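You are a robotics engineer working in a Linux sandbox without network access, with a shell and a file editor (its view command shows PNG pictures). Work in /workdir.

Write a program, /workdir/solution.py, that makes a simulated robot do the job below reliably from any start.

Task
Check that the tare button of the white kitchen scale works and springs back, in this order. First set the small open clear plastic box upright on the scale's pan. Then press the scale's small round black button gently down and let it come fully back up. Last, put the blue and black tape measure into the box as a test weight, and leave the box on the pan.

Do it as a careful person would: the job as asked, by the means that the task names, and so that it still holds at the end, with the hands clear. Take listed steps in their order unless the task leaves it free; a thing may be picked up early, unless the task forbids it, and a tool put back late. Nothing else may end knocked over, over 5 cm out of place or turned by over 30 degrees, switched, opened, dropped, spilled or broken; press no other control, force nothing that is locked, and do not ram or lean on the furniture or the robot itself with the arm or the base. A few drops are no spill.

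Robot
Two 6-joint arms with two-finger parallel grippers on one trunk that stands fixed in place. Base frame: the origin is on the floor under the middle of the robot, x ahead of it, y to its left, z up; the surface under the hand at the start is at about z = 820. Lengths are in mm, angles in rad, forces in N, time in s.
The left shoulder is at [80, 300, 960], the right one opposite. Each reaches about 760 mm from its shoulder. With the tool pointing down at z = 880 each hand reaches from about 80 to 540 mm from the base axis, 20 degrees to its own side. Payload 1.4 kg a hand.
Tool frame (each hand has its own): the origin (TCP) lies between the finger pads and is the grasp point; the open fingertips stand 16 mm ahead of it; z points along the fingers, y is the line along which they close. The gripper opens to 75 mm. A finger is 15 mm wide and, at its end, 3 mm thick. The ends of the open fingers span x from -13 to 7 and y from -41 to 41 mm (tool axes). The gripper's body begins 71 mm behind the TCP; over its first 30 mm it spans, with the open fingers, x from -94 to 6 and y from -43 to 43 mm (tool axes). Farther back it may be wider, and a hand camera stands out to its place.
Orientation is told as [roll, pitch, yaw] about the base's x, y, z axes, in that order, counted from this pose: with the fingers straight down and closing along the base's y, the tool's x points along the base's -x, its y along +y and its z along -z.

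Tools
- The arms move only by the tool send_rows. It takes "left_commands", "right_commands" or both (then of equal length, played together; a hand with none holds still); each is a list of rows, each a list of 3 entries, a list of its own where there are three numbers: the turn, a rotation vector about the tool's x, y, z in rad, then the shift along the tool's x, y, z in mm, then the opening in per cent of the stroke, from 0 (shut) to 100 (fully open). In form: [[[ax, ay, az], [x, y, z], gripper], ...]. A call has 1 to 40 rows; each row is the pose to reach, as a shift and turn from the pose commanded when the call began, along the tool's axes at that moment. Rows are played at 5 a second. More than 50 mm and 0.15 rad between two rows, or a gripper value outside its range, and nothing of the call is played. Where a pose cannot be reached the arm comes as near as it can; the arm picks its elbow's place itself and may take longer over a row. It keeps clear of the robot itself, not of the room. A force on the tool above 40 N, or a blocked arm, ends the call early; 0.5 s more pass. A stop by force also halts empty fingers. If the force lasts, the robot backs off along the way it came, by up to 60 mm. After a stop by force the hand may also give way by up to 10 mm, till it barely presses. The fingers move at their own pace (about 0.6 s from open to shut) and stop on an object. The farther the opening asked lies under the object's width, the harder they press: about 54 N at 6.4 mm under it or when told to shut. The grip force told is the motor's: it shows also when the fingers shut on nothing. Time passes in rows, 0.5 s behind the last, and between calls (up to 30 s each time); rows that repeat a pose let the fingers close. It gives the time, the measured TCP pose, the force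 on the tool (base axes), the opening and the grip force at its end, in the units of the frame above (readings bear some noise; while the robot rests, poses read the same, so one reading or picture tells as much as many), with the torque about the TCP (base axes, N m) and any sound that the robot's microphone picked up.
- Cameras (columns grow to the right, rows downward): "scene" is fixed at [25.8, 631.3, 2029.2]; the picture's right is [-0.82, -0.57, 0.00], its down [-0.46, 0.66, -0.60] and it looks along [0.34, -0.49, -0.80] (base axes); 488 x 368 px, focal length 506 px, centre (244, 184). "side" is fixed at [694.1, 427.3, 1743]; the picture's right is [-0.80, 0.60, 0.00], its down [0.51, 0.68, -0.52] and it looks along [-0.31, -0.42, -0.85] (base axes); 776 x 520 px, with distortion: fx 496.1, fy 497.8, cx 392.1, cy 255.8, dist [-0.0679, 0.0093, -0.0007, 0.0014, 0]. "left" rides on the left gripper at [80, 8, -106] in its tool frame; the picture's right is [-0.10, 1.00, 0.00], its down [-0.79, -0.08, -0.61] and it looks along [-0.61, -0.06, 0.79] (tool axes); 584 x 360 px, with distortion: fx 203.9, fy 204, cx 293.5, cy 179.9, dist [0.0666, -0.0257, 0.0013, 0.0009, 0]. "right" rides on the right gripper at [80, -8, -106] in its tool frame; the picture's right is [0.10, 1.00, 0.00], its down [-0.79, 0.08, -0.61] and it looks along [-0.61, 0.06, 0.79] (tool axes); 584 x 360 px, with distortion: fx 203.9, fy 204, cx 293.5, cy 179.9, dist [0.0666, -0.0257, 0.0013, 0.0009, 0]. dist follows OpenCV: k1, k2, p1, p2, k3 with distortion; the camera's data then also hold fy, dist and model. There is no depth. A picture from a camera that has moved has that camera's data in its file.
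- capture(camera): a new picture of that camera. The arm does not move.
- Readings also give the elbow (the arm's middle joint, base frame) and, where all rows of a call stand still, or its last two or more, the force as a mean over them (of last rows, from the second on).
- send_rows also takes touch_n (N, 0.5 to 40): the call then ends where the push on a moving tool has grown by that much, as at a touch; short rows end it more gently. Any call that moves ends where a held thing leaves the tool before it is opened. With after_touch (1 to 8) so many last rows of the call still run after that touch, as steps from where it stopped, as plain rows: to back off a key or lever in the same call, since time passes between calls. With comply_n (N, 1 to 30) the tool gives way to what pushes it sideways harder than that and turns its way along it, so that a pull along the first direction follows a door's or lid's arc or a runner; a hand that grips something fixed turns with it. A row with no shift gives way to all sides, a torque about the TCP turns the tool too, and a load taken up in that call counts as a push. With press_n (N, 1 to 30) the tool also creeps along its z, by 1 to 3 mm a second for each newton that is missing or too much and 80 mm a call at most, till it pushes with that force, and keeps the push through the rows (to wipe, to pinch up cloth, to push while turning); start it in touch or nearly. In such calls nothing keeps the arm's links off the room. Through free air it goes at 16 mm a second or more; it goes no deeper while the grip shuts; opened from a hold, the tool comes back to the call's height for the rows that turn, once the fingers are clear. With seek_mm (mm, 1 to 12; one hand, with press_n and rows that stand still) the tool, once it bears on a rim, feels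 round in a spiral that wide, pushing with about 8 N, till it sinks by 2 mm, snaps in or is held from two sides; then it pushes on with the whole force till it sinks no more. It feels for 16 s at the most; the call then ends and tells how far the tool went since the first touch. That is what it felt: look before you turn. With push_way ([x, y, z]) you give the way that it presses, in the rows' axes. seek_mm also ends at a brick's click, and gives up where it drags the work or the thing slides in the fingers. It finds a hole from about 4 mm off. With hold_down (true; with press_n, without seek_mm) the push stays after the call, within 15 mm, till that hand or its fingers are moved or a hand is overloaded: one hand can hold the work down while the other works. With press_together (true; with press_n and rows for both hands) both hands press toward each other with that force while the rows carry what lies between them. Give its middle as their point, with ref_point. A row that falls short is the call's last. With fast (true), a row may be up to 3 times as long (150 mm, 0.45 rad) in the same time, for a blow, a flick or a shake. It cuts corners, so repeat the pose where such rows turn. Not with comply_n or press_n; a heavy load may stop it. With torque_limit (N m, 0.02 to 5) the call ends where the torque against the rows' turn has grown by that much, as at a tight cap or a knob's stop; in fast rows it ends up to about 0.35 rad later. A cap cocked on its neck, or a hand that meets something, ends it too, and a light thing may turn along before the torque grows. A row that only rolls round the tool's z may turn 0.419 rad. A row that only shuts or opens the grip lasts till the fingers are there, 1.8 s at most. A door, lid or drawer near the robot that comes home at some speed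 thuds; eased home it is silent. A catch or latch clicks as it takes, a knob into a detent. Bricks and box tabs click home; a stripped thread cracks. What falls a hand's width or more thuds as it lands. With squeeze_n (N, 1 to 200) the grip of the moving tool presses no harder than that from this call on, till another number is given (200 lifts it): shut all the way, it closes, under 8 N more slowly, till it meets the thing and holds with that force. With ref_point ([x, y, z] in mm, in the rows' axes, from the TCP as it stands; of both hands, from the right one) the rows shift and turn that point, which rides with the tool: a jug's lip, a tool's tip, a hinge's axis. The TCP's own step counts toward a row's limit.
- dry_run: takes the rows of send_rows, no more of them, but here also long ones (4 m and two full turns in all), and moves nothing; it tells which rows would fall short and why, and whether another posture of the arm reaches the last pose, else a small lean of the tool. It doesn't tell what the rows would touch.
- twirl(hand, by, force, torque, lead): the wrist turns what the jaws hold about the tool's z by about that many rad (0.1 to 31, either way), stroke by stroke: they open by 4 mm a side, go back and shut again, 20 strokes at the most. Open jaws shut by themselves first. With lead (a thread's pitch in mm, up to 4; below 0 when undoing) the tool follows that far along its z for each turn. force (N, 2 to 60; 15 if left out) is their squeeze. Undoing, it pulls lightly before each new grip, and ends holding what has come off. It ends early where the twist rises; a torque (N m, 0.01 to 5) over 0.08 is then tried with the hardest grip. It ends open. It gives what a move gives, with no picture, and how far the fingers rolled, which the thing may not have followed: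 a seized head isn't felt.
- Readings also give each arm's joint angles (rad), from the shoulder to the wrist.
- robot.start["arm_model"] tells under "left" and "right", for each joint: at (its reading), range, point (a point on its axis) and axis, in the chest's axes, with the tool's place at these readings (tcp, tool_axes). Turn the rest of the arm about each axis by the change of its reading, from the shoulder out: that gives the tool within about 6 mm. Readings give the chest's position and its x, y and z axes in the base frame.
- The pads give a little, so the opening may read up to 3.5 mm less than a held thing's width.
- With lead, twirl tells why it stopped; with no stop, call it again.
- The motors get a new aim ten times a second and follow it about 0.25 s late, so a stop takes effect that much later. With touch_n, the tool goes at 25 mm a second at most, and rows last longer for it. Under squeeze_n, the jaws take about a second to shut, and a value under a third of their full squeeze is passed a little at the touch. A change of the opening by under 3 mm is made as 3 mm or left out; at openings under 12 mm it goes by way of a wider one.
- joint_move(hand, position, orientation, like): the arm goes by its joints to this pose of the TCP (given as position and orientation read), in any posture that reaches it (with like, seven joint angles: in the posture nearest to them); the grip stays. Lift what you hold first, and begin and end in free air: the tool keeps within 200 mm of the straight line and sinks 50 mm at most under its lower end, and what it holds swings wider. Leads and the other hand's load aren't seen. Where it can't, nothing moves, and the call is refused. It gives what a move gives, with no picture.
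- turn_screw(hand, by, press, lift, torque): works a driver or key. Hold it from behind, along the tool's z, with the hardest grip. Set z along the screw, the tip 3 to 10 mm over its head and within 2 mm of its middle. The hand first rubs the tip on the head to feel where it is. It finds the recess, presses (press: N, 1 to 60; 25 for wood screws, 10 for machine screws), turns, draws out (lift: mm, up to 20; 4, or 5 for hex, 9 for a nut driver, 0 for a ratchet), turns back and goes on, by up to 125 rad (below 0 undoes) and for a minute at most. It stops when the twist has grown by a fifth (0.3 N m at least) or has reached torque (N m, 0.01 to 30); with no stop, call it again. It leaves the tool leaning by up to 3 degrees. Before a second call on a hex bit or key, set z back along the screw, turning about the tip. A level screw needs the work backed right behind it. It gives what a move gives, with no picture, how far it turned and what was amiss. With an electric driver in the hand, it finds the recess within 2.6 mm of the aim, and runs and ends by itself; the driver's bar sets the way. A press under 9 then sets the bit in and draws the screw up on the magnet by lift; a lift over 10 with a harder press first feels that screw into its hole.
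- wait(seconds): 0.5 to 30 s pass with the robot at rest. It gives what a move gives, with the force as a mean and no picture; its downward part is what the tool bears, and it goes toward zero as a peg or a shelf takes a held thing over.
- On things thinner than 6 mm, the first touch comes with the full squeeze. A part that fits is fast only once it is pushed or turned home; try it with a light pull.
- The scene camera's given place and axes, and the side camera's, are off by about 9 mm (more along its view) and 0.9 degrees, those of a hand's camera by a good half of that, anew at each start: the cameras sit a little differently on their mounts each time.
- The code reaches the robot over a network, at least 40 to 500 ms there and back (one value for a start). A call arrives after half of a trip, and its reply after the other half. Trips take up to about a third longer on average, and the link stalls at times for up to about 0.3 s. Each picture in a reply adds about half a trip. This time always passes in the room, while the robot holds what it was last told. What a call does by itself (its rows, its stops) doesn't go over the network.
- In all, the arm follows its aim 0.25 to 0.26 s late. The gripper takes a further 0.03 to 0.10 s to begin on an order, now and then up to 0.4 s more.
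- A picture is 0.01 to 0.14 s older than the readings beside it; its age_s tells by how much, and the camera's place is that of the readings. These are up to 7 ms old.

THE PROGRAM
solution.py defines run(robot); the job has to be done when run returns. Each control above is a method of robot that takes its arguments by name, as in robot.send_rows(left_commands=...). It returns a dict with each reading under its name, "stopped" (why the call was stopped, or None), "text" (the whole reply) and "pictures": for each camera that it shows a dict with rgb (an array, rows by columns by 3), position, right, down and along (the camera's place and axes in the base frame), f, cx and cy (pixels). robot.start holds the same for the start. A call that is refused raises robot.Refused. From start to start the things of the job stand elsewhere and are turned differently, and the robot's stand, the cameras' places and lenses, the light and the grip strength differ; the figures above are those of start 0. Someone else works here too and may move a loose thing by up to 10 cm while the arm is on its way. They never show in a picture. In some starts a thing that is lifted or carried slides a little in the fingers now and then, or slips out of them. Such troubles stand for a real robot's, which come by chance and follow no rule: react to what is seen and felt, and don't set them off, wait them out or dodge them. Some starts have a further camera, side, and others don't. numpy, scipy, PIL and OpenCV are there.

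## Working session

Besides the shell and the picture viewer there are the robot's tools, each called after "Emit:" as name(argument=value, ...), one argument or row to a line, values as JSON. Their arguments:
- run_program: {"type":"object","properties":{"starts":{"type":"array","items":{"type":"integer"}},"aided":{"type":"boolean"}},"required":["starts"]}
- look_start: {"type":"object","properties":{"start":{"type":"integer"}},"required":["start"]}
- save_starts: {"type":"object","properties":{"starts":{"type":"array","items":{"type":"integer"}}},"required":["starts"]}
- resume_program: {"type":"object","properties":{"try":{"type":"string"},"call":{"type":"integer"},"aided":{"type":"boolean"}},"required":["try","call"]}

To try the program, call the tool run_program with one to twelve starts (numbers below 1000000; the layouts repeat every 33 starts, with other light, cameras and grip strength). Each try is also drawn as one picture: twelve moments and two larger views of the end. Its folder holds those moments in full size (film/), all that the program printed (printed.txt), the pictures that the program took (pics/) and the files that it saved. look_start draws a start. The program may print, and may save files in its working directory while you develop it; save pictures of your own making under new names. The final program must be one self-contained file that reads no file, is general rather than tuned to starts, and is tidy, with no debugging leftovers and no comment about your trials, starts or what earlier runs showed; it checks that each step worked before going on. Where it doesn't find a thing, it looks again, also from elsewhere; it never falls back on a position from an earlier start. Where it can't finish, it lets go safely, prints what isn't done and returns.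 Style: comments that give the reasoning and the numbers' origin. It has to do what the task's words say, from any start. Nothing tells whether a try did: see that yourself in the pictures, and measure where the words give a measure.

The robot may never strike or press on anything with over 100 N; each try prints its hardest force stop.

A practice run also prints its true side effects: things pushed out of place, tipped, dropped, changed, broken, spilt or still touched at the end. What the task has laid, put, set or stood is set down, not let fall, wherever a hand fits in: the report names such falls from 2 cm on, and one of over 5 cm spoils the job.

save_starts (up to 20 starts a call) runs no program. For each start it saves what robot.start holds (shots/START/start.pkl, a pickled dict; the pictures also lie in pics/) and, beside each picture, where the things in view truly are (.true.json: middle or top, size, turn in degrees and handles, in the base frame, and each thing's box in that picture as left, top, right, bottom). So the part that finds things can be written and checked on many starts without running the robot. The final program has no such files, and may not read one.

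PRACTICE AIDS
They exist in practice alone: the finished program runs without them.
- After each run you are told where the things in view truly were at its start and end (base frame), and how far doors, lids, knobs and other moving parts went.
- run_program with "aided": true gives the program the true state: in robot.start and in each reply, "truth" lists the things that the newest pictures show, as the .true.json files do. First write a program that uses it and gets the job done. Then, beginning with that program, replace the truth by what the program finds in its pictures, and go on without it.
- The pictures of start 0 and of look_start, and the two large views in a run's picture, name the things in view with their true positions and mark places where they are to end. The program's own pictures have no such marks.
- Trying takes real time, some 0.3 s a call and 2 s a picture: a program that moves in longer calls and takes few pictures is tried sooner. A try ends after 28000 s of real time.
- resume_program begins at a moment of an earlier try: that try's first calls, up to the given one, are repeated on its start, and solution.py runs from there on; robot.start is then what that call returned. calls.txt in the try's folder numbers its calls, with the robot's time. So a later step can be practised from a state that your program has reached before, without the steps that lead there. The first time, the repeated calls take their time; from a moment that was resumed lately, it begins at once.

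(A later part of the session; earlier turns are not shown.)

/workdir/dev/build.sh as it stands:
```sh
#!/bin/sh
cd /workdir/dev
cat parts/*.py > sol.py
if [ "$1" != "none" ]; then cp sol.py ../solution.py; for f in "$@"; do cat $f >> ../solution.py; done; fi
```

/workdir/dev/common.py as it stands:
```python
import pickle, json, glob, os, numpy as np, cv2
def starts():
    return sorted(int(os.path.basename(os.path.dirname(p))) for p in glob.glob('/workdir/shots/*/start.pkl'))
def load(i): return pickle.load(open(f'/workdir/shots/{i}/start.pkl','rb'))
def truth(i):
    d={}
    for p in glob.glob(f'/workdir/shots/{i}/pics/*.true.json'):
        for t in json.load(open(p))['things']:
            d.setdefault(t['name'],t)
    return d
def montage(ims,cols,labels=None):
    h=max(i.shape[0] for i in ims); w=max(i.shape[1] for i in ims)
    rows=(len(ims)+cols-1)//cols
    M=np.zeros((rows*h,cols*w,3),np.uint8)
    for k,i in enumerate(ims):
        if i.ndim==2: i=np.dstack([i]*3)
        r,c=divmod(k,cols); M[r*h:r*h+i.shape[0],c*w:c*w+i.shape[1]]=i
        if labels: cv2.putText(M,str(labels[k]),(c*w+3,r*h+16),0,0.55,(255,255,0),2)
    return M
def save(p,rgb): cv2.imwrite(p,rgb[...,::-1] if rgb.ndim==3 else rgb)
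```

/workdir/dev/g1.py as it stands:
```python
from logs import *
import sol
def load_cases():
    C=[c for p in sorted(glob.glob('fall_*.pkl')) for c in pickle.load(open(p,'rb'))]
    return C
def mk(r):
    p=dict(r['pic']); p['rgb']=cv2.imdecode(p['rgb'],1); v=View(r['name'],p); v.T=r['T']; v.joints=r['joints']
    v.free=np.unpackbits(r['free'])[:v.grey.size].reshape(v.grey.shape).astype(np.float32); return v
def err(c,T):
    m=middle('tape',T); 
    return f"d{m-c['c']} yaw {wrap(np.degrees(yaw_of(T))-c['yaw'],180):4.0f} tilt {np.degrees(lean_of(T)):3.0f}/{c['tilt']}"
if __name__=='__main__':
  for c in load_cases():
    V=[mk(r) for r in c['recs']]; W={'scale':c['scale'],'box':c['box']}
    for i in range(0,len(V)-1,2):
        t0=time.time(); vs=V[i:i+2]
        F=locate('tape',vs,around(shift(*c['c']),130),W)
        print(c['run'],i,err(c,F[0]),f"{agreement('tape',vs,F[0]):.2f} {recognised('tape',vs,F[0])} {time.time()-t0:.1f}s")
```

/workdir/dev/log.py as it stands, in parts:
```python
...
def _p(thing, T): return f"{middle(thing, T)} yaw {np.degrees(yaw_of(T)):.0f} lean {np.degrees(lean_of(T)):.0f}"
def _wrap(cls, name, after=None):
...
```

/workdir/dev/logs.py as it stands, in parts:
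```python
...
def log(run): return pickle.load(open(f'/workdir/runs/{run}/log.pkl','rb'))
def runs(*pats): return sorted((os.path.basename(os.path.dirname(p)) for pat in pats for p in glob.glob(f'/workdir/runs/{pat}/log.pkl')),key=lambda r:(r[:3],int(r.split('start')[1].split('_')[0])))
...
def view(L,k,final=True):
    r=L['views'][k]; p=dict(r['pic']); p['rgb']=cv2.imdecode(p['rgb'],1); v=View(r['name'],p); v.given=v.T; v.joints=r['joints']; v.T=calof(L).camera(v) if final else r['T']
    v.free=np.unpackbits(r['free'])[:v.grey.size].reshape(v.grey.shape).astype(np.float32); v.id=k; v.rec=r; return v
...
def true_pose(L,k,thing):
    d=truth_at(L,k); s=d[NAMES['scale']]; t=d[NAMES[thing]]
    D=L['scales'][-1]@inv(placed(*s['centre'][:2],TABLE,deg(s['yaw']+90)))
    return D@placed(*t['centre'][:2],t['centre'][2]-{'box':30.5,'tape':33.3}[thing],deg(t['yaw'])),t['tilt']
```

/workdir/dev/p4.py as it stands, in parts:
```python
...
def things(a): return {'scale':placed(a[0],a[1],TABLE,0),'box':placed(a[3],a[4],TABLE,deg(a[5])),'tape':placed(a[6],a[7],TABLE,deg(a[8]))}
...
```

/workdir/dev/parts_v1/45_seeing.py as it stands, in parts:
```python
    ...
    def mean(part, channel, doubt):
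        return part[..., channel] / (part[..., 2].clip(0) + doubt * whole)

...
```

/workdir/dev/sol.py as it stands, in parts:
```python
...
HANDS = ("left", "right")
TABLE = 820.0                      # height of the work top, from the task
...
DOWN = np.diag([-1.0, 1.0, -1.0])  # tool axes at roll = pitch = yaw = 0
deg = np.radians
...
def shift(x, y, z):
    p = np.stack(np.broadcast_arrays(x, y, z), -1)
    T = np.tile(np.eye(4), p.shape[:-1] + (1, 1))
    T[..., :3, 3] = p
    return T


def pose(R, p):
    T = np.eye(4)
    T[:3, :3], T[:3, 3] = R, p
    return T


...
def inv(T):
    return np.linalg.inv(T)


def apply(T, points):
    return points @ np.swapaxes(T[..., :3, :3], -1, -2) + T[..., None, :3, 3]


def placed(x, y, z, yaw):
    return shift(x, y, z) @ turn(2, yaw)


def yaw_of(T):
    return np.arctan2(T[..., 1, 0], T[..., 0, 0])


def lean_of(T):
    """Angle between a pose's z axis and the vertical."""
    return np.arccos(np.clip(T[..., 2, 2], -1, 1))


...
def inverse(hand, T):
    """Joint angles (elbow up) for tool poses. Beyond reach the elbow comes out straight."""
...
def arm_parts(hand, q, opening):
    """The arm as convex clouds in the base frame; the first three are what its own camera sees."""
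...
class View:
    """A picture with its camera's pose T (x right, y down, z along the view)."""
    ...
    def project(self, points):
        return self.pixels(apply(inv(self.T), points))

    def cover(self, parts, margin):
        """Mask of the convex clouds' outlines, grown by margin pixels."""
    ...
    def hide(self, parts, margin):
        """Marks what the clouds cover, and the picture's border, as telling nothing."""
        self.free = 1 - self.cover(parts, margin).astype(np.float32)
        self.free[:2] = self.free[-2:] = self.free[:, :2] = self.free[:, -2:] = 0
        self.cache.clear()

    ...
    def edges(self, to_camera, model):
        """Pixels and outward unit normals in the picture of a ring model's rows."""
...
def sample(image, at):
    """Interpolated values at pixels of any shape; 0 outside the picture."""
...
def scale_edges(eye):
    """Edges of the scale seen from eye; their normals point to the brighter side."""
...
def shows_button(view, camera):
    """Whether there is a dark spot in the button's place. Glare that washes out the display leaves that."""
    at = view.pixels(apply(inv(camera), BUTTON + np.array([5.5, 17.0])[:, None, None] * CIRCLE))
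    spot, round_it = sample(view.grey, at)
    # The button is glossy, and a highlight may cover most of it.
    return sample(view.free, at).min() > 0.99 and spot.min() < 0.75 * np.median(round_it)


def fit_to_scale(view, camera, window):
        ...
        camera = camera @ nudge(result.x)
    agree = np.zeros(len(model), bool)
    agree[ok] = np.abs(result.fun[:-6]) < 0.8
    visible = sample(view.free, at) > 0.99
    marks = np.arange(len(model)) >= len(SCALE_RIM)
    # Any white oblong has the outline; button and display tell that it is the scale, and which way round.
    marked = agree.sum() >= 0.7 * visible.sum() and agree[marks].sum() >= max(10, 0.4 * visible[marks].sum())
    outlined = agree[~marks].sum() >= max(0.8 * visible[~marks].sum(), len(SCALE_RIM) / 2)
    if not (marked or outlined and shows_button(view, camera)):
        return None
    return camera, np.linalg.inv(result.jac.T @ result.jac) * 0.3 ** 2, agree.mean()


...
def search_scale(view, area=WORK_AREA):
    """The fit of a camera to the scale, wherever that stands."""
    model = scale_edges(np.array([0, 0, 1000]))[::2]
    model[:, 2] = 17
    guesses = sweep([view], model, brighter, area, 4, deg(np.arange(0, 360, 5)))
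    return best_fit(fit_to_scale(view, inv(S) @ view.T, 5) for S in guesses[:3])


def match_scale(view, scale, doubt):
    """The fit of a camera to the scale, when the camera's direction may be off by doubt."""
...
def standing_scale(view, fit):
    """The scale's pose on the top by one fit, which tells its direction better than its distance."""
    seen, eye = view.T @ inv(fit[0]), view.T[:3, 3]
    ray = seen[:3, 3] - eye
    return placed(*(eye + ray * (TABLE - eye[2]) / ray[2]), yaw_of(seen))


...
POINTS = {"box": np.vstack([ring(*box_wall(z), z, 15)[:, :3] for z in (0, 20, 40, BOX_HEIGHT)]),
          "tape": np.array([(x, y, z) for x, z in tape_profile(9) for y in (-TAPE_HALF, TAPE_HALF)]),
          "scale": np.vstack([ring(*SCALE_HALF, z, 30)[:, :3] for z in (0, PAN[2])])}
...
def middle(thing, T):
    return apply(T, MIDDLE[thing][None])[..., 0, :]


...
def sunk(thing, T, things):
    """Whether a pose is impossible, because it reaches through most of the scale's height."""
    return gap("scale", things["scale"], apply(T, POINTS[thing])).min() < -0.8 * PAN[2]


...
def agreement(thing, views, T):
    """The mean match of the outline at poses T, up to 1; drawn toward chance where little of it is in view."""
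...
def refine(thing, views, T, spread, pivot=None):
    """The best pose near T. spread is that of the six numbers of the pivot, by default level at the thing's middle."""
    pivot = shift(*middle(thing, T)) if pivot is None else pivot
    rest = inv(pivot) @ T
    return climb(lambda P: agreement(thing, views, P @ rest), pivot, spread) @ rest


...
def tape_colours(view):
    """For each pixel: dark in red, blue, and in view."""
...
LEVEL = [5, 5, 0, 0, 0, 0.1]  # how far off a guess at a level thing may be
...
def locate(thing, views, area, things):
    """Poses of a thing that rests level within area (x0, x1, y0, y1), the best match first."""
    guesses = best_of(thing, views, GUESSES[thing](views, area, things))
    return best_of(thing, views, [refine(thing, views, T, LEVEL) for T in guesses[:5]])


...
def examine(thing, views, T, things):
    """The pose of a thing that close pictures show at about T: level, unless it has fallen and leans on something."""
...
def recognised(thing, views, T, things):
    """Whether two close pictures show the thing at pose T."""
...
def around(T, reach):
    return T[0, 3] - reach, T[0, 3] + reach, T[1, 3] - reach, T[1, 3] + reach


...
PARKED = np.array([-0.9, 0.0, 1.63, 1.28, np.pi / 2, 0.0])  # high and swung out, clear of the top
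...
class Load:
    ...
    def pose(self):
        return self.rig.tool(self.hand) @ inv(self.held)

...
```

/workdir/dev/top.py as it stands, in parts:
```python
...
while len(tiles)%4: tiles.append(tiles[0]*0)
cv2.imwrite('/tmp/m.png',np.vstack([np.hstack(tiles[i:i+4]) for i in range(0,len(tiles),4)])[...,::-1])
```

View /workdir/runs/034_start497/film.png

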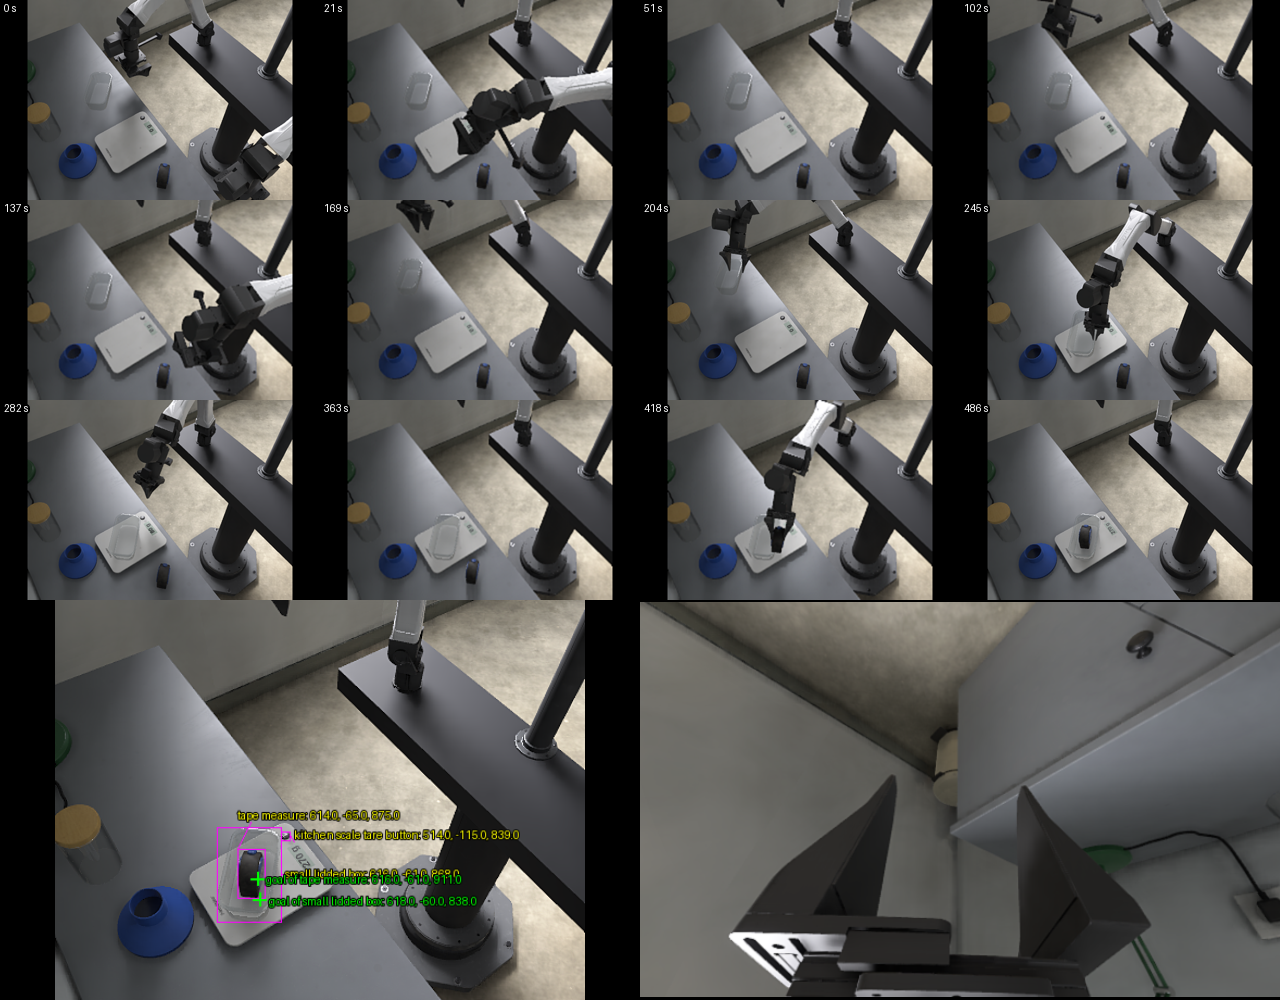

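```bash
cd /workdir/dev; export OMP_NUM_THREADS=1; ls ../runs/034_start500/pics/*.png | xargs -n1 basename | tr '\n' ' ' | cut -c1-1500; echo; cat > r7.py <<'E'
import sys,glob,json,cv2,numpy as np
np.set_printoptions(precision=1,suppress=True,linewidth=200)
src=open('sol.py').read().replace("    if not (marked or outlined and","    print('   rim',agree[~marks].sum(),visible[~marks].sum(),'marks',agree[marks].sum(),visible[marks].sum(),'button',shows_button(view,camera),'marked',marked,'at',standing_scale(view,(camera,))[:2,3],'%.1f'%np.degrees(yaw_of(view.T@inv(camera))))\n    if not (marked or outlined and")
G={}; exec(src,G); globals().update(G)
def load(f):
    p=json.load(open(f[:-4]+'.json')); p['rgb']=cv2.imread(f)[...,::-1].copy(); return p
ims=[]
for f in sys.argv[2:]:
    v=View(f[4:],load(f'../runs/{sys.argv[1]}/pics/{f}.png')); ims.append(cv2.resize(v.rgb[...,::-1],None,fx=520/v.rgb.shape[0],fy=520/v.rgb.shape[0]))
cv2.imwrite('/tmp/m.png',np.hstack(ims))
E
ls ../runs/034_start500/pics/ | grep -E "^(09[2-4])"
```

```text
000_left.png 000_right.png 000_scene.png 000_side.png 007_scene.png 008_side.png 011_left.png 013_left.png 016_left.png 019_left.png 021_left.png 024_left.png 026_left.png 031_right.png 034_right.png 036_right.png 039_right.png 042_right.png 044_right.png 047_right.png 050_right.png 053_right.png 057_left.png 060_left.png 064_right.png 065_scene.png 066_side.png 068_right.png 071_right.png 073_right.png 076_right.png 080_left.png 083_left.png 087_right.png 088_scene.png 089_side.png 092_right.png 093_scene.png 094_side.png 104_right.png 106_right.png 109_right.png 111_right.png 113_right.png 115_right.png 116_right.png 117_scene.png 118_side.png 122_right.png 124_right.png 126_right.png 129_right.png 131_right.png 133_right.png 148_right.png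 150_right.png 154_left.png 156_left.png 160_right.png 161_scene.png 162_side.png 164_right.png 165_scene.png 166_side.png 176_right.png 178_right.png 180_right.png 182_right.png 184_right.png 186_right.png 188_right.png 189_right.png 190_scene.png 191_side.png 194_right.png 196_right.png 198_right.png 200_right.png 202_right.png 204_right.png 206_right.png 221_right.png 223_right.png 227_left.png 229_left.png 232_right.png 233_scene.png 234_side.png 236_right.png 237_scene.png 238_side.png 247_right.png 249_right.png 251_right.png 254_right.png 256_right.png 258_right.png 260_right.png 263_right.png 264_scene.png 265_side.png 279_left.png 281_left.png 283_left.png 284_scene.png 285_side.png 286_left.png 287_scene.png 288_side.png 314_left

092_right.json
092_right.png
093_scene.json
093_scene.png
094_side.json
094_side.png
```

```bash
cd /workdir/dev; export OMP_NUM_THREADS=1; cat >> r7.py <<'E'
V=lambda f: View(f[4:],load(f'../runs/{sys.argv[1]}/pics/{f}.png'))
S=placed(550,29,TABLE,0); cam={}
for f in ('007_scene','008_side'):
    v=V(f); v.hide([],5); print(f); fit=search_scale(v); cam[v.name]=fit and S@fit[0]
for f,h in (('117_scene','116_right'),('118_side','116_right'),('190_scene','189_right'),('191_side','189_right'),('264_scene','263_right')):
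    v=V(f); v.T=cam[v.name]; hv=V(h); tool=hv.T@inv(inv(placed(397.6,-301.3,884.3,0)@pose(DOWN,0))@V('000_right').T)
    v.hide(arm_parts('right',inverse('right',tool),6)+arm_parts('left',PARKED,75),5)
    print(f); fit=match_scale(v,S,deg(2)); print(' match',bool(fit))
    if not fit: print(' search',bool(search_scale(v,around(S,130))))
E
python3 r7.py 034_start500 117_scene 118_side 190_scene
```

```text
007_scene
   rim 122 122 marks 41 46 button True marked True at [564.3  34.3] 0.5
   rim 93 122 marks 6 46 button False marked False at [542.4  34.1] 0.2
   rim 122 122 marks 41 46 button True marked True at [564.4  34.3] 0.4
008_side
   rim 113 122 marks 38 46 button True marked True at [565.1  32.1] 0.3
   rim 87 122 marks 0 46 button False marked False at [544.8  31.7] -179.4
   rim 57 122 marks 13 46 button True marked False at [600.5  32.1] 179.9
117_scene
   rim 92 92 marks 32 37 button True marked True at [550.1  28.9] -0.2
   rim 66 90 marks 3 43 button False marked False at [527.4  29.5] 0.1
   rim 40 92 marks 0 26 button False marked False at [603.3  46.9] -0.5
 match True
118_side
   rim 101 113 marks 30 46 button True marked True at [550.1  28.9] -0.1
   rim 48 114 marks 2 46 button False marked False at [592.9  31.7] 1.2
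   rim 42 114 marks 12 46 button False marked False at [509.3  31.5] -1.2
 match True
190_scene
   rim 90 91 marks 32 36 button True marked True at [550.   28.9] -0.1
   rim 61 82 marks 3 39 button False marked False at [527.3  29.4] 0.5
   rim 48 113 marks 9 46 button False marked False at [549.  -36.4] -1.5
 match True
191_side
   rim 105 110 marks 24 46 button True marked True at [550.  29.] -0.0
   rim 46 111 marks 12 46 button False marked False at [509.1  31.9] -2.0
   rim 45 112 marks 10 46 button False marked False at [582.8  33.1] 2.1
 match True
264_scene
   rim 91 91 marks 29 32 button True marked True at [550.2  28.7] -0.3
   rim 48 83 marks 7 12 button False marked False at [548.7  76.1] 1.2
   rim 64 90 marks 5 36 button False marked False at [527.9  29.2] -0.7
 match True
```

View /tmp/m.png

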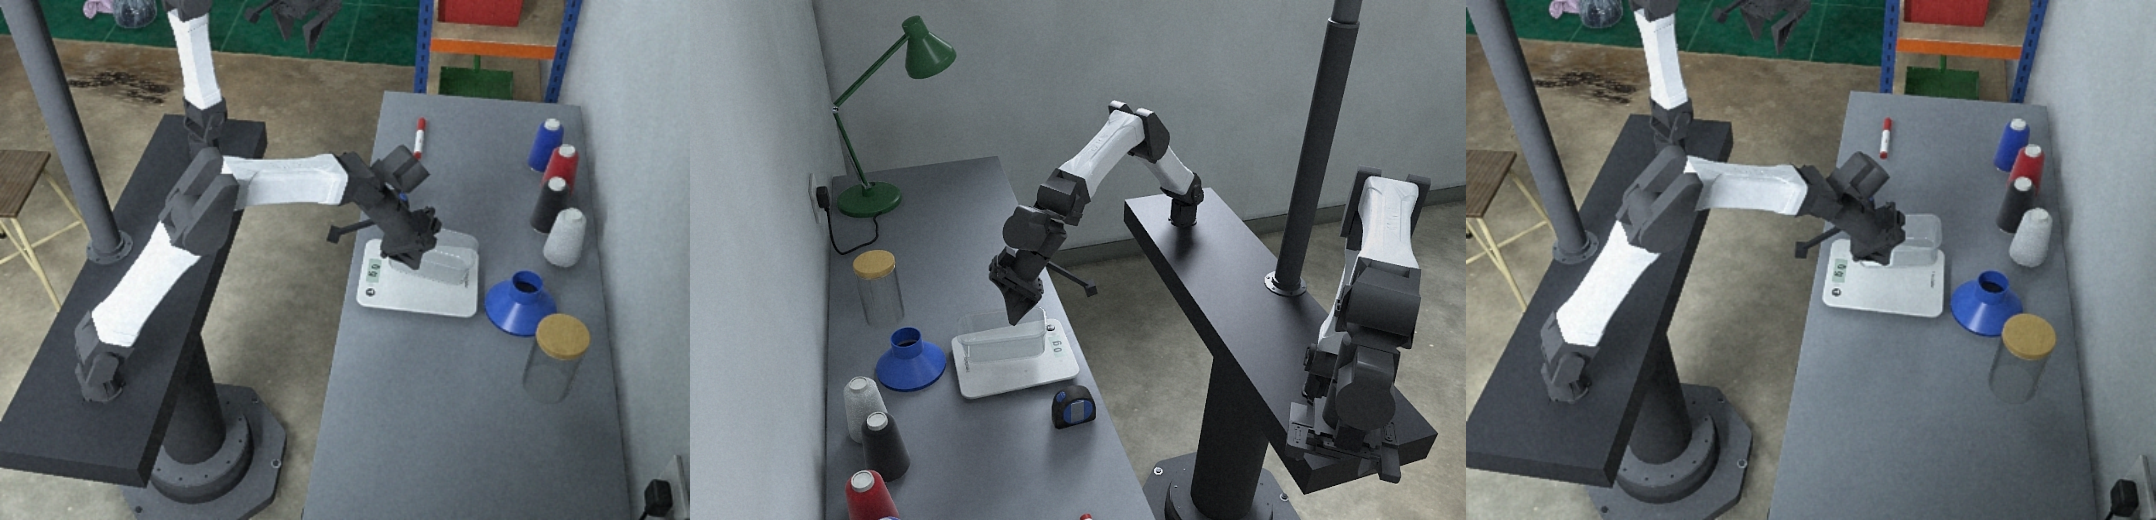

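```bash
cd /workdir/dev; cat >> log.py <<'E'
_wrap(Job, "follow_scale", lambda s, r, vs: f"{r} views {[(v.name, v.id) for v in vs]} {_p('scale', s.things['scale'])}")
E
./build.sh log.py
```

```text
(no output)
```

Emit:
run_program(
  starts=[500],
  aided=true,
)

```text
start 500: the program ran to its end; ended at 2020 s after 972 calls; force stops 0; side effects: none; picture: runs/035_start500/film.png
truly, at the start (base frame, mm): small lidded box middle [591.0, -204.0, 850.0], turned -134.0 degrees; kitchen scale pan top [568.0, 29.0, 838.0], turned -90.0 degrees; kitchen scale tare button middle [464.0, -26.0, 839.0], slid to -0.0 (shut 0.0, open 2.0); tape measure middle [480.0, 195.0, 853.0], turned 3.0 degrees; marker pen middle [520.0, 459.0, 829.0], turned 90.0 degrees; kitchen scale middle [550.0, 29.0, 829.0], turned -90.0 degrees; top packing chest drawer middle [585.0, -100.0, 644.0], slid to 0.0 (shut 0.0, open 368.0); glass storage jar middle [780.0, -171.0, 886.0], turned 90.0 degrees; thread cone middle [795.0, 215.0, 879.0], turned 90.0 degrees; lid middle [780.0, -171.0, 954.0], turned 90.0 degrees; thread cone middle [795.0, 405.0, 879.0], turned 90.0 degrees; thread cone middle [820.0, 320.0, 879.0], turned 90.0 degrees
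truly, at the end (base frame, mm): small lidded box middle [568.0, 32.0, 868.0], turned 170.0 degrees; kitchen scale pan top [568.0, 29.0, 838.0], turned -90.0 degrees; kitchen scale tare button middle [464.0, -26.0, 839.0], slid to -0.0 (shut 0.0, open 2.0); tape measure middle [506.0, 160.0, 853.0], turned -2.0 degrees; marker pen middle [520.0, 459.0, 829.0], turned 90.0 degrees
truly, parts that move: kitchen scale tare button slides from 0 (shut) to 2 (open) mm: -0 at the start, -0 to 2 on the way, -0 at the end; top packing chest drawer slides from 0 (shut) to 368 (open) mm: 0 at the start, 0 to 0 on the way, 0 at the end
Looking again, because the scale seems to have been moved.
Looking again, because the scale seems to have been moved.
Looking again, because the scale seems to have been moved.
Looking again, because the scale seems to have been moved.
Looking again, because the scale seems to have been moved.
Looking again, because the scale seems to have been moved.
Looking again, because the scale seems to have been moved.
Looking again, because the scale seems to have been moved.
Looking again, because the scale seems to have been moved.
Looking again, because the scale seems to have been moved.
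The tare button sprang back, and the display shows zero.
Looking again, because the left arm stopped: stopped in row 8 (left hand): the held thing left the tool; the commanded pose is now the measured one.
Not finished, because the tape is not to be seen: the tape measure is not in the box.
```

```bash
cd /workdir/runs; ls -la 035_start500; grep -E "calibrate|follow_scale|inspect|survey" 035_start500/notes.txt | cut -c1-190 | (head -22; echo ...; tail -24)
```

```text
total 135612
drwxr-xr-x   4 agent agent      4096 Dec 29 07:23 .
drwxr-xr-x 172 agent agent      4096 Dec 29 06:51 ..
-rw-r--r--   1 agent agent     20896 Jan  1  1970 calls.txt
drwxr-xr-x   2 agent agent      4096 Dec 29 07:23 film
-rw-r--r--   1 agent agent   1336525 Jan  1  1970 film.png
-rw-r--r--   1 agent agent 137315069 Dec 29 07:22 log.pkl
-rw-r--r--   1 agent agent     35446 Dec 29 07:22 notes.txt
drwxr-xr-x   2 agent agent     36864 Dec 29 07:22 pics
-rw-r--r--   1 agent agent       882 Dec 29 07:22 printed.txt
-rw-r--r--   1 agent agent     86070 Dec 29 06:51 solution.py
[0 t0 v0] calibrate [] scale [547.8  26.7 838. ] yaw -0 lean 0 true [550.  29. 829.] yaw -90.0 tilt 0
[35 t91 v16] inspect ['box'] True [ 586.8 -211.   850.5] yaw 46 lean 0 true [ 591. -204.  850.] yaw -134.0 tilt 0
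[39 t116 v18] inspect ['tape'] True [477. 194. 853.] yaw 3 lean 0 true [480. 195. 853.] yaw 3.0 tilt 1
[79 t199 v37] follow_scale [] True views [('scene', 35), ('side', 36)] [547.3  40.5 838. ] yaw 0 lean 0
[105 t243 v45] inspect ['box'] True [ 586.2 -212.6  850.5] yaw 46 lean 0 true [ 592. -207.  850.] yaw -134.0 tilt 0
[109 t251 v47] inspect ['tape'] True [479.7 195.6 853. ] yaw 4 lean 0 true [480. 195. 853.] yaw 3.0 tilt 1
[149 t327 v66] follow_scale [] True views [('scene', 64), ('side', 65)] [547.9  26.8 838. ] yaw -1 lean 0
[173 t368 v74] inspect ['box'] True [ 587.9 -215.   850.5] yaw 45 lean 0 true [ 592. -210.  850.] yaw -134.0 tilt 0
[177 t380 v76] inspect ['tape'] True [477.2 193.1 853. ] yaw 3 lean 0 true [480. 195. 853.] yaw 3.0 tilt 1
[217 t454 v95] follow_scale [] True views [('scene', 93), ('side', 94)] [547.1  48.4 838. ] yaw 1 lean 0
[245 t503 v103] inspect ['box'] True [ 587.2 -215.6  850.5] yaw 45 lean 0 true [ 593. -210.  850.] yaw -135.0 tilt 0
[249 t510 v105] inspect ['tape'] True [479.6 193.4 853. ] yaw -3 lean 0 true [480. 195. 853.] yaw 3.0 tilt 1
[292 t591 v125] follow_scale [] True views [('scene', 123), ('side', 124)] [547.8  26.6 838. ] yaw -0 lean 0
[320 t637 v134] inspect ['box'] True [ 592.1 -214.4  850.5] yaw 44 lean 0 true [ 596. -209.  850.] yaw -135.0 tilt 0
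[324 t649 v136] inspect ['tape'] True [477.6 192.8 853. ] yaw 3 lean 0 true [480. 195. 853.] yaw 3.0 tilt 1
[364 t724 v155] follow_scale [] True views [('scene', 153), ('side', 154)] [547.3  45.8 838. ] yaw 1 lean 0
[391 t770 v163] inspect ['box'] True [ 593.8 -216.6  850.5] yaw 44 lean 0 true [ 599. -210.  850.] yaw -135.0 tilt 0
[395 t778 v165] inspect ['tape'] True [479.5 193.2 853. ] yaw -3 lean 0 true [480. 195. 853.] yaw 3.0 tilt 1
[438 t859 v185] follow_scale [] True views [('scene', 183), ('side', 184)] [547.8  26.5 838. ] yaw -0 lean 0
[467 t908 v194] inspect ['box'] True [ 599.9 -213.6  850.5] yaw 43 lean 0 true [ 604. -209.  850.] yaw -136.0 tilt 0
[471 t920 v196] inspect ['tape'] True [477.5 192.9 853. ] yaw 3 lean 0 true [480. 195. 853.] yaw 3.0 tilt 1
[511 t993 v215] follow_scale [] True views [('scene', 213), ('side', 214)] [547.4  45.  838. ] yaw 1 lean 0
...
```

```bash
cd /workdir/runs; grep -E "calibrate|follow_scale|inspect|survey|RAISED|take" 035_start500/notes.txt | cut -c1-190 | tail -22; cd ../dev; export OMP_NUM_THREADS=1; ./build.sh none; cat > r8.py <<'E'
from logs import *
src=open('sol.py').read().replace("    if not (marked or outlined and","    print('   rim',agree[~marks].sum(),visible[~marks].sum(),'marks',agree[marks].sum(),visible[marks].sum(),'button',shows_button(view,camera),'marked',marked,'at',standing_scale(view,(camera,))[:2,3],'%.1f'%np.degrees(yaw_of(view.T@inv(camera))),'z %.0f lean %.1f'%((view.T@inv(camera))[2,3],np.degrees(lean_of(view.T@inv(camera)))))\n    if not (marked or outlined and")
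G={}; exec(src,G)
L=log('035_start500'); S=L['scales'][-1]
for k in (35,36,93,94):
    v=view(L,k,False); print(k,v.name); f=G['match_scale'](v,S,deg(2)); print(' match',bool(f))
    if not f: f=G['search_scale'](v,around(S,130))
    if k==35:
        im=cv2.resize((v.rgb*(0.6+0.4*v.free[...,None])).astype(np.uint8)[...,::-1],None,fx=6,fy=6,interpolation=cv2.INTER_CUBIC)
        at=v.edges(inv(f[0]),scale_edges(f[0][:3,3]))[0]
        for p in at: cv2.circle(im,tuple((6*p+2.5).round().astype(int).tolist()),2,(0,0,255),-1)
        c=(at.mean(0)*6).astype(int); cv2.imwrite('/tmp/m.png',im[c[1]-330:c[1]+300,c[0]-400:c[0]+400])
E
python3 r8.py
```

```text
[852 t1626 v344] take ['tape'] cost 0.6 left tilt 40 lead 0 width 31.8 off [ 0.   0.2 -0.4]
[852 t1626 v344] move ['tape'] RAISED Setback('the left arm stopped: stopped in row 8 (left hand): the held thing left the tool; the commanded pose is now the measured one')
[875 t1668 v353] follow_scale [] False views [('left', 351), ('left', 352)] [547.9  26.7 838. ] yaw -0 lean 0
[871 t1659 v351] inspect ['box'] True [562.6  29.5 868.5] yaw 170 lean 0 true [568.  32. 868.] yaw 170.0 tilt 0
[879 t1681 v355] follow_scale [] False views [('left', 353), ('left', 354)] [547.9  26.7 838. ] yaw -0 lean 0
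[883 t1700 v357] follow_scale [] False views [('left', 355), ('left', 356)] [547.9  26.7 838. ] yaw -0 lean 0
[887 t1712 v359] follow_scale [] False views [('left', 357), ('left', 358)] [547.9  26.7 838. ] yaw -0 lean 0
[875 t1668 v353] inspect ['tape'] False  true [506. 160. 853.] yaw -2.0 tilt 1
[887 t1712 v359] survey [] 
[907 t1783 v369] follow_scale [] False views [('left', 367), ('left', 368)] [547.9  26.7 838. ] yaw -0 lean 0
[911 t1803 v371] follow_scale [] False views [('left', 369), ('left', 370)] [547.9  26.7 838. ] yaw -0 lean 0
[915 t1814 v373] follow_scale [] False views [('left', 371), ('left', 372)] [547.9  26.7 838. ] yaw -0 lean 0
[903 t1764 v367] inspect ['tape'] False  true [506. 160. 853.] yaw -2.0 tilt 1
[915 t1814 v373] survey [] 
[935 t1882 v383] follow_scale [] False views [('left', 381), ('left', 382)] [547.9  26.7 838. ] yaw -0 lean 0
[939 t1901 v385] follow_scale [] False views [('left', 383), ('left', 384)] [547.9  26.7 838. ] yaw -0 lean 0
[931 t1863 v381] inspect ['tape'] False  true [506. 160. 853.] yaw -2.0 tilt 1
[943 t1913 v387] survey [] 
[963 t1981 v397] follow_scale [] False views [('left', 395), ('left', 396)] [547.9  26.7 838. ] yaw -0 lean 0
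[967 t2001 v399] follow_scale [] False views [('left', 397), ('left', 398)] [547.9  26.7 838. ] yaw -0 lean 0
[971 t2012 v401] follow_scale [] False views [('left', 399), ('left', 400)] [547.9  26.7 838. ] yaw -0 lean 0
[959 t1962 v395] inspect ['tape'] False  true [506. 160. 853.] yaw -2.0 tilt 1
35 scene
   rim 78 84 marks 22 28 button True marked True at [547.3  40.5] 0.4 z 827 lean 10.8
   rim 55 81 marks 4 35 button False marked False at [525.4  27.6] -0.1 z 817 lean 1.3
   rim 36 90 marks 0 20 button False marked False at [599.1  39.7] -0.3 z 984 lean 0.2
 match True
36 side
   rim 102 111 marks 26 46 button True marked True at [547.8  26.8] -0.3 z 820 lean 0.1
   rim 47 113 marks 3 46 button False marked False at [589.6  28.7] 0.9 z 906 lean 5.2
   rim 47 105 marks 12 40 button False marked False at [507.   30.5] -2.1 z 938 lean 7.3
 match True
93 scene
   rim 80 84 marks 15 27 button True marked True at [547.2  48.4] 1.0 z 832 lean 17.8
   rim 56 80 marks 4 33 button False marked False at [525.4  27.2] -0.2 z 817 lean 1.3
   rim 41 91 marks 0 21 button False marked False at [601.3  43.3] -1.2 z 992 lean 1.9
 match True
94 side
   rim 94 108 marks 27 46 button True marked True at [547.8  26.9] -0.3 z 820 lean 0.2
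   rim 46 109 marks 4 46 button False marked False at [590.7  29. ] -0.3 z 907 lean 5.3
   rim 38 96 marks 13 33 button False marked False at [507.4  30.4] -1.4 z 941 lean 7.4
 match True
```

View /tmp/m.png

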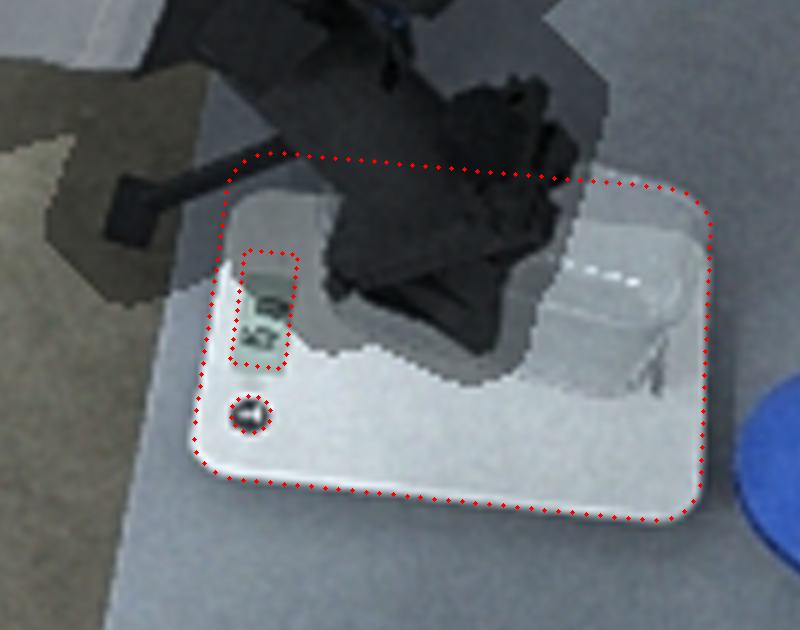

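```bash
cd /workdir/dev; export OMP_NUM_THREADS=1; cat > r9.py <<'E'
from logs import *
L=log('035_start500'); th={'scale':L['scales'][-1],'box':L['things']['box']}
ims=[]
for k in (353,355,357,367,369,381,395):
    vs=[view(L,k,False),view(L,k+1,False)]; T,_=true_pose(L,k,'tape')
    f=locate('tape',vs,around(T,130),th)[0]; e=examine('tape',vs,f,th); r=refine('tape',vs,T,LEVEL)
    def bl(T):
        inside=[tape_colours(v)[v.cover([apply(T,POINTS['tape'])],0)>0] for v in vs]; _,b,s=np.vstack(inside).sum(0); return b/s
    p=lambda T:'%s yaw %.0f lean %.0f agr %.2f blue %.3f sunk %d'%(middle('tape',T),np.degrees(yaw_of(T)),np.degrees(lean_of(T)),agreement('tape',vs,T),bl(T),sunk('tape',T,th))
    print(k,'true',p(r),'| loc',p(f),'| ex',p(e),recognised('tape',vs,e,th))
    for v in vs:
        c=v.project(middle('tape',r)[None])[0]; im=cv2.resize(v.rgb[...,::-1],None,fx=2,fy=2,interpolation=cv2.INTER_CUBIC); im=cv2.copyMakeBorder(im,150,150,150,150,0); c=(2*c).astype(int)+150
        ims.append(im[c[1]-140:c[1]+140,c[0]-140:c[0]+140])
cv2.imwrite('/tmp/m.png',np.vstack([np.hstack(ims[0:14:2][:5]),np.hstack(ims[1:14:2][:5])]))
E
python3 r9.py
```

```text
353 true [505.4 161.8 852.7] yaw -2 lean 0 agr 0.61 blue 0.148 sunk 0 | loc [505.4 161.9 853. ] yaw -2 lean 0 agr 0.61 blue 0.150 sunk 0 | ex [505.4 161.9 853. ] yaw -2 lean 0 agr 0.61 blue 0.150 sunk 0 False
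355 true [505.3 159.8 852.7] yaw 0 lean 0 agr 0.51 blue 0.095 sunk 0 | loc [505.1 159.9 853. ] yaw 1 lean 0 agr 0.51 blue 0.095 sunk 0 | ex [505.3 160.  853. ] yaw 1 lean 0 agr 0.52 blue 0.096 sunk 0 False
357 true [506.7 160.6 852.7] yaw -2 lean 0 agr 0.63 blue 0.066 sunk 0 | loc [506.8 160.7 853. ] yaw -2 lean 0 agr 0.63 blue 0.067 sunk 0 | ex [506.6 160.6 853. ] yaw -2 lean 0 agr 0.63 blue 0.066 sunk 0 False
367 true [504.6 161.6 852.7] yaw -2 lean 0 agr 0.60 blue 0.144 sunk 0 | loc [504.5 161.7 853. ] yaw -1 lean 0 agr 0.60 blue 0.145 sunk 0 | ex [504.5 161.7 853. ] yaw -1 lean 0 agr 0.60 blue 0.145 sunk 0 False
369 true [505.6 159.6 852.7] yaw 0 lean 0 agr 0.52 blue 0.098 sunk 0 | loc [505.4 159.6 853. ] yaw 1 lean 0 agr 0.52 blue 0.098 sunk 0 | ex [505.4 159.6 853. ] yaw 1 lean 0 agr 0.52 blue 0.098 sunk 0 False
381 true [504.1 162.5 852.7] yaw -1 lean 0 agr 0.61 blue 0.151 sunk 0 | loc [504.1 162.5 853. ] yaw -0 lean 0 agr 0.61 blue 0.150 sunk 0 | ex [504.  162.5 853. ] yaw -1 lean 0 agr 0.61 blue 0.151 sunk 0 False
395 true [504.8 161.8 852.7] yaw -2 lean 0 agr 0.60 blue 0.148 sunk 0 | loc [504.7 161.9 853. ] yaw -2 lean 0 agr 0.60 blue 0.148 sunk 0 | ex [504.7 161.9 853. ] yaw -2 lean 0 agr 0.60 blue 0.148 sunk 0 False
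```

View /tmp/m.png

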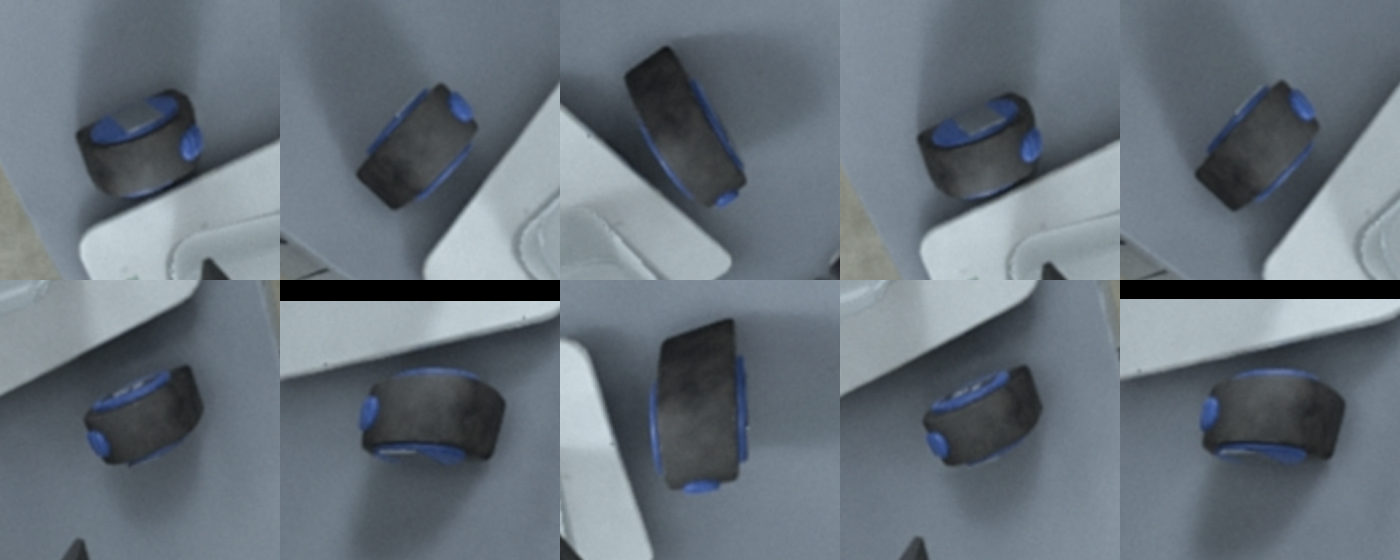

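```bash
cd /workdir/dev; cat g3.py norm_cache.py; ls -la *.pkl; ls ../runs/*/log.pkl | wc -l; ls ../runs/*/log.pkl | cut -d/ -f3 | tr '\n' ' '; df -h /workdir | tail -1; free -g | head -2
```

```text
from g1 import *
def norm_cases(th):
    return [c for p in sorted(glob.glob('norm_*.pkl')) for c in pickle.load(open(p,'rb')) if c['th']==th]
def pairs(C):
    for c in C:
        V=[mk(r) for r in c['recs']]
        for i in range(0,len(V)-1,2): yield c,i,V[i:i+2]
def bad(c,T,th='tape'):
    d=np.linalg.norm(middle(th,T)-c['c']); dy=abs(wrap(np.degrees(yaw_of(T))-c['yaw'],180)); dt=abs(np.degrees(lean_of(T))-c['tilt'])
    return d,dy,dt
def evaluate(C,th='tape',loc=None,verbose=False):
    R=[]
    for c,i,vs in pairs(C):
        W={'scale':c['scale']}
        if th=='tape': W['box']=c['box']
        t0=time.time(); T=sol.examine(th,vs,sol.locate(th,vs,around(shift(*c['c']),130),W)[0],W); t=time.time()-t0
        a=float(sol.agreement(th,vs,T)); ok=sol.recognised(th,vs,T,W); e=bad(c,T,th); R.append((*e,a,ok,t))
        if verbose or e[0]>6 or e[1]>8 or e[2]>6 or not ok: print(c['run'],c['ks'][i],f"d {e[0]:.1f} yaw {e[1]:.0f} tilt {np.degrees(lean_of(T)):.0f}/{c['tilt']} a {a:.2f} {ok}")
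    R=np.array(R,float); print(th,len(R),'mean d %.2f yaw %.2f tilt %.2f a %.3f ok %.2f t %.1f'%tuple(R.mean(0)),'a min %.2f'%R[:,3].min())
if __name__=='__main__':
    if 'f' in sys.argv[1]: evaluate(load_cases())
    if 't' in sys.argv[1]: evaluate(norm_cases('tape'))
    if 'b' in sys.argv[1]: evaluate(norm_cases('box'),'box')
# pairs from inspect() in normal runs -> norm_XXX.pkl
from logs import *
import re
out=[]
for r in runs(*sys.argv[2:]):
    L=log(r); V=L['views']; ks=[k for k,x in enumerate(V) if 'inspect' in x['stack']]
    notes=[(int(re.search(r' v(\d+)\]',n).group(1)),n) for n in L['notes'] if '] inspect' in n]
    for k0,n in notes:
        th='tape' if "['tape']" in n else 'box'
        if k0 not in ks or k0+1 not in ks: continue
        G,tilt=true_pose(L,k0+1,th); c=middle(th,G)
        if not all((lambda p:20<p[0]<564 and 20<p[1]<340)(view(L,k).project(c[None])[0]) for k in(k0,k0+1)): continue
        if true_pose(L,k0,th)[0].tolist()!=G.tolist(): continue
        out.append(dict(run=r,th=th,ks=[k0,k0+1],c=c,yaw=np.degrees(yaw_of(G)),tilt=tilt,box=true_pose(L,k0+1,'box')[0],scale=L['scales'][-1],recs=[{**{a:V[k][a] for a in('name','pic','joints','free')},'T':calof(L).camera(view(L,k))} for k in (k0,k0+1)]))
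print(len(out),sum(c['th']=='tape' for c in out))
pickle.dump(out,open('norm_%s.pkl'%sys.argv[1],'wb'))
-rw-r--r-- 1 agent agent  2065187 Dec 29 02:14 fall_012.pkl
-rw-r--r-- 1 agent agent  3697771 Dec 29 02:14 fall_014.pkl
-rw-r--r-- 1 agent agent 17007061 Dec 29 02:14 fall_015.pkl
-rw-r--r-- 1 agent agent 13931434 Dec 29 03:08 fall_017.pkl
-rw-r--r-- 1 agent agent    11835 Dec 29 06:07 layouts.pkl
-rw-r--r-- 1 agent agent 27803577 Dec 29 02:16 norm_a.pkl
-rw-r--r-- 1 agent agent 24429898 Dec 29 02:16 norm_b.pkl
-rw-r--r-- 1 agent agent 18719134 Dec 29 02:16 norm_c.pkl
-rw-r--r-- 1 agent agent  1135019 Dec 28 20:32 views.pkl
125
004_start0 004_start1 004_start2 004_start5 005_start0 005_start1 005_start2 006_start10 006_start11 006_start12 006_start13 006_start14 006_start3 006_start4 006_start5 006_start6 006_start7 006_start8 006_start9 007_start15 007_start17 007_start18 007_start19 007_start20 007_start21 007_start22 007_start23 007_start24 007_start25 007_start26 007_start27 010_start0 010_start5 011_start13 011_start15 011_start17 011_start24 011_start26 011_start4 012_start29 012_start30 012_start31 012_start32 012_start34 012_start35 012_start36 012_start40 012_start41 012_start42 012_start43 013_start39 014_start13220 014_start3300 014_start3309 014_start6601 014_start6612 015_start13206 015_start13222 015_start13232 015_start3305 015_start6601 015_start6619 015_start9907 015_start9911 015_start9920 015_start9925 017_start13222 017_start13232 017_start6601 017_start9907 017_start9911 017_start9920 018_start16500 018_start16505 018_start19801 018_start19809 018_start19813 018_start23106 018_start23112 019_start200 019_start201 019_start202 019_start203 019_start204 019_start205 019_start206 019_start207 019_start208 019_start209 020_start26412 020_start26421 020_start29713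 020_start29722 020_start33014 020_start36315 020_start36323 020_start39617 028_start351 029_start351 029_start42923 029_start42924 029_start42925 029_start46226 029_start49527 029_start52829 029_start52830 029_start56131 029_start56132 030_start46201 030_start46226 030_start49500 032_start351 032_start428 032_start46226 032_start59403 032_start59417 032_start59424 033_start351 033_start428 033_start59403 033_start62703 033_start62709 033_start66003 033_start66026 035_start500 /dev/vda        252G  7.2G   74G   9% /
               total        used        free      shared  buff/cache   available
Mem:               3           0           3           0           0           3
```

```bash
cd /workdir/dev; export OMP_NUM_THREADS=1; cat > neg.py <<'E'
# true and false tape candidates from logged close views -> cand_N.pkl (poses only)
from logs import *
part=int(sys.argv[1]); out=[]
R=runs('011*','012*','013*','017*','018*','019*','020*','029*','030*','032_start428','032_start59417','032_start59424','033*','035*')[part::2]
for run in R:
    try: L=log(run)
    except Exception as e: print(run,e); continue
    V=L['views']; S=L['scales'][-1]; n=0
    ks=[k for k in range(len(V)-1) if V[k]['name']==V[k+1]['name'] and V[k]['name'] in HANDS and all(s in V[j]['stack'] for j in (k,k+1) for s in ['look_at'])]
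    ins=[k for k in ks if 'inspect' in V[k]['stack'] and 'inspect' in V[k+1]['stack']]
    ins=[k for k in ins if k-1 not in ins or k-2 in ins and k-3 not in ins][:10] if not run.startswith('035') else [14,16,18,353,355,357,367]
    for k in ins+[k for k in ks if k<14][1::6]:
        try: G,tilt=true_pose(L,k+1,'tape'); B,_=true_pose(L,k+1,'box')
        except KeyError: continue
        vs=[view(L,k),view(L,k+1)]; W={'scale':S,'box':B}; c=middle('tape',G)
        seen=lambda p: all(sample(v.free,v.project(p[None]))[0]>.9 and np.linalg.norm(v.T[:3,3]-p)<430 for v in vs)
        spots=[('true',c)]+[(nm,apply(S,np.array([[x,y,26.]]))[0]) for nm,x,y in (('funnel',190,-40),('jar',230,-200),('cones',255,200),('cones2',255,380),('marker',-30,430),('edge',-170,-200),('edge2',-170,220),('button',-86,-40),('lamp',150,-550))]
        for nm,p in spots:
            if not seen(p) or nm!='true' and np.linalg.norm(p-c)<110: continue
            T=locate('tape',vs,around(shift(*p),40 if nm=='true' else 65),W)[0]; a=float(agreement('tape',vs,T))
            if a>0.33: T=examine('tape',vs,T,W)
            d=np.linalg.norm(middle('tape',T)-c)
            out.append(dict(run=run,k=k,kind=nm,T=T,W=W,d=d,tilt=tilt,a=float(agreement('tape',vs,T)),aimed=k in ins))
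    print(run,len(out),flush=True); pickle.dump(out,open(f'cand_{part}.pkl','wb'))
E
(python3 neg.py 0 > neg0.txt 2>&1 &) ; timeout 560 python3 neg.py 1 > neg1.txt 2>&1; tail -2 neg0.txt neg1.txt
```

```text
tail: option used in invalid context -- 2
```

```bash
cd /workdir/dev; tail -n 2 neg0.txt; tail -n 2 neg1.txt; pgrep -af neg.py; ls -la cand_*.pkl; md5sum ../solution.py solution_v6.py; ls ../runs/035_start500
```

```text
032_start428 348
032_start59424 363
029_start56131 302
030_start46201 312
-rw-r--r-- 1 agent agent 131440 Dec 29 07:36 cand_0.pkl
-rw-r--r-- 1 agent agent 113759 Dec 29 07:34 cand_1.pkl
1a2027891cd9aac8d23e120c34141da8  ../solution.py
a2c7975b17c9cec969018ef8bdf4eaa3  solution_v6.py
calls.txt
film
film.png
log.pkl
notes.txt
pics
printed.txt
solution.py
```

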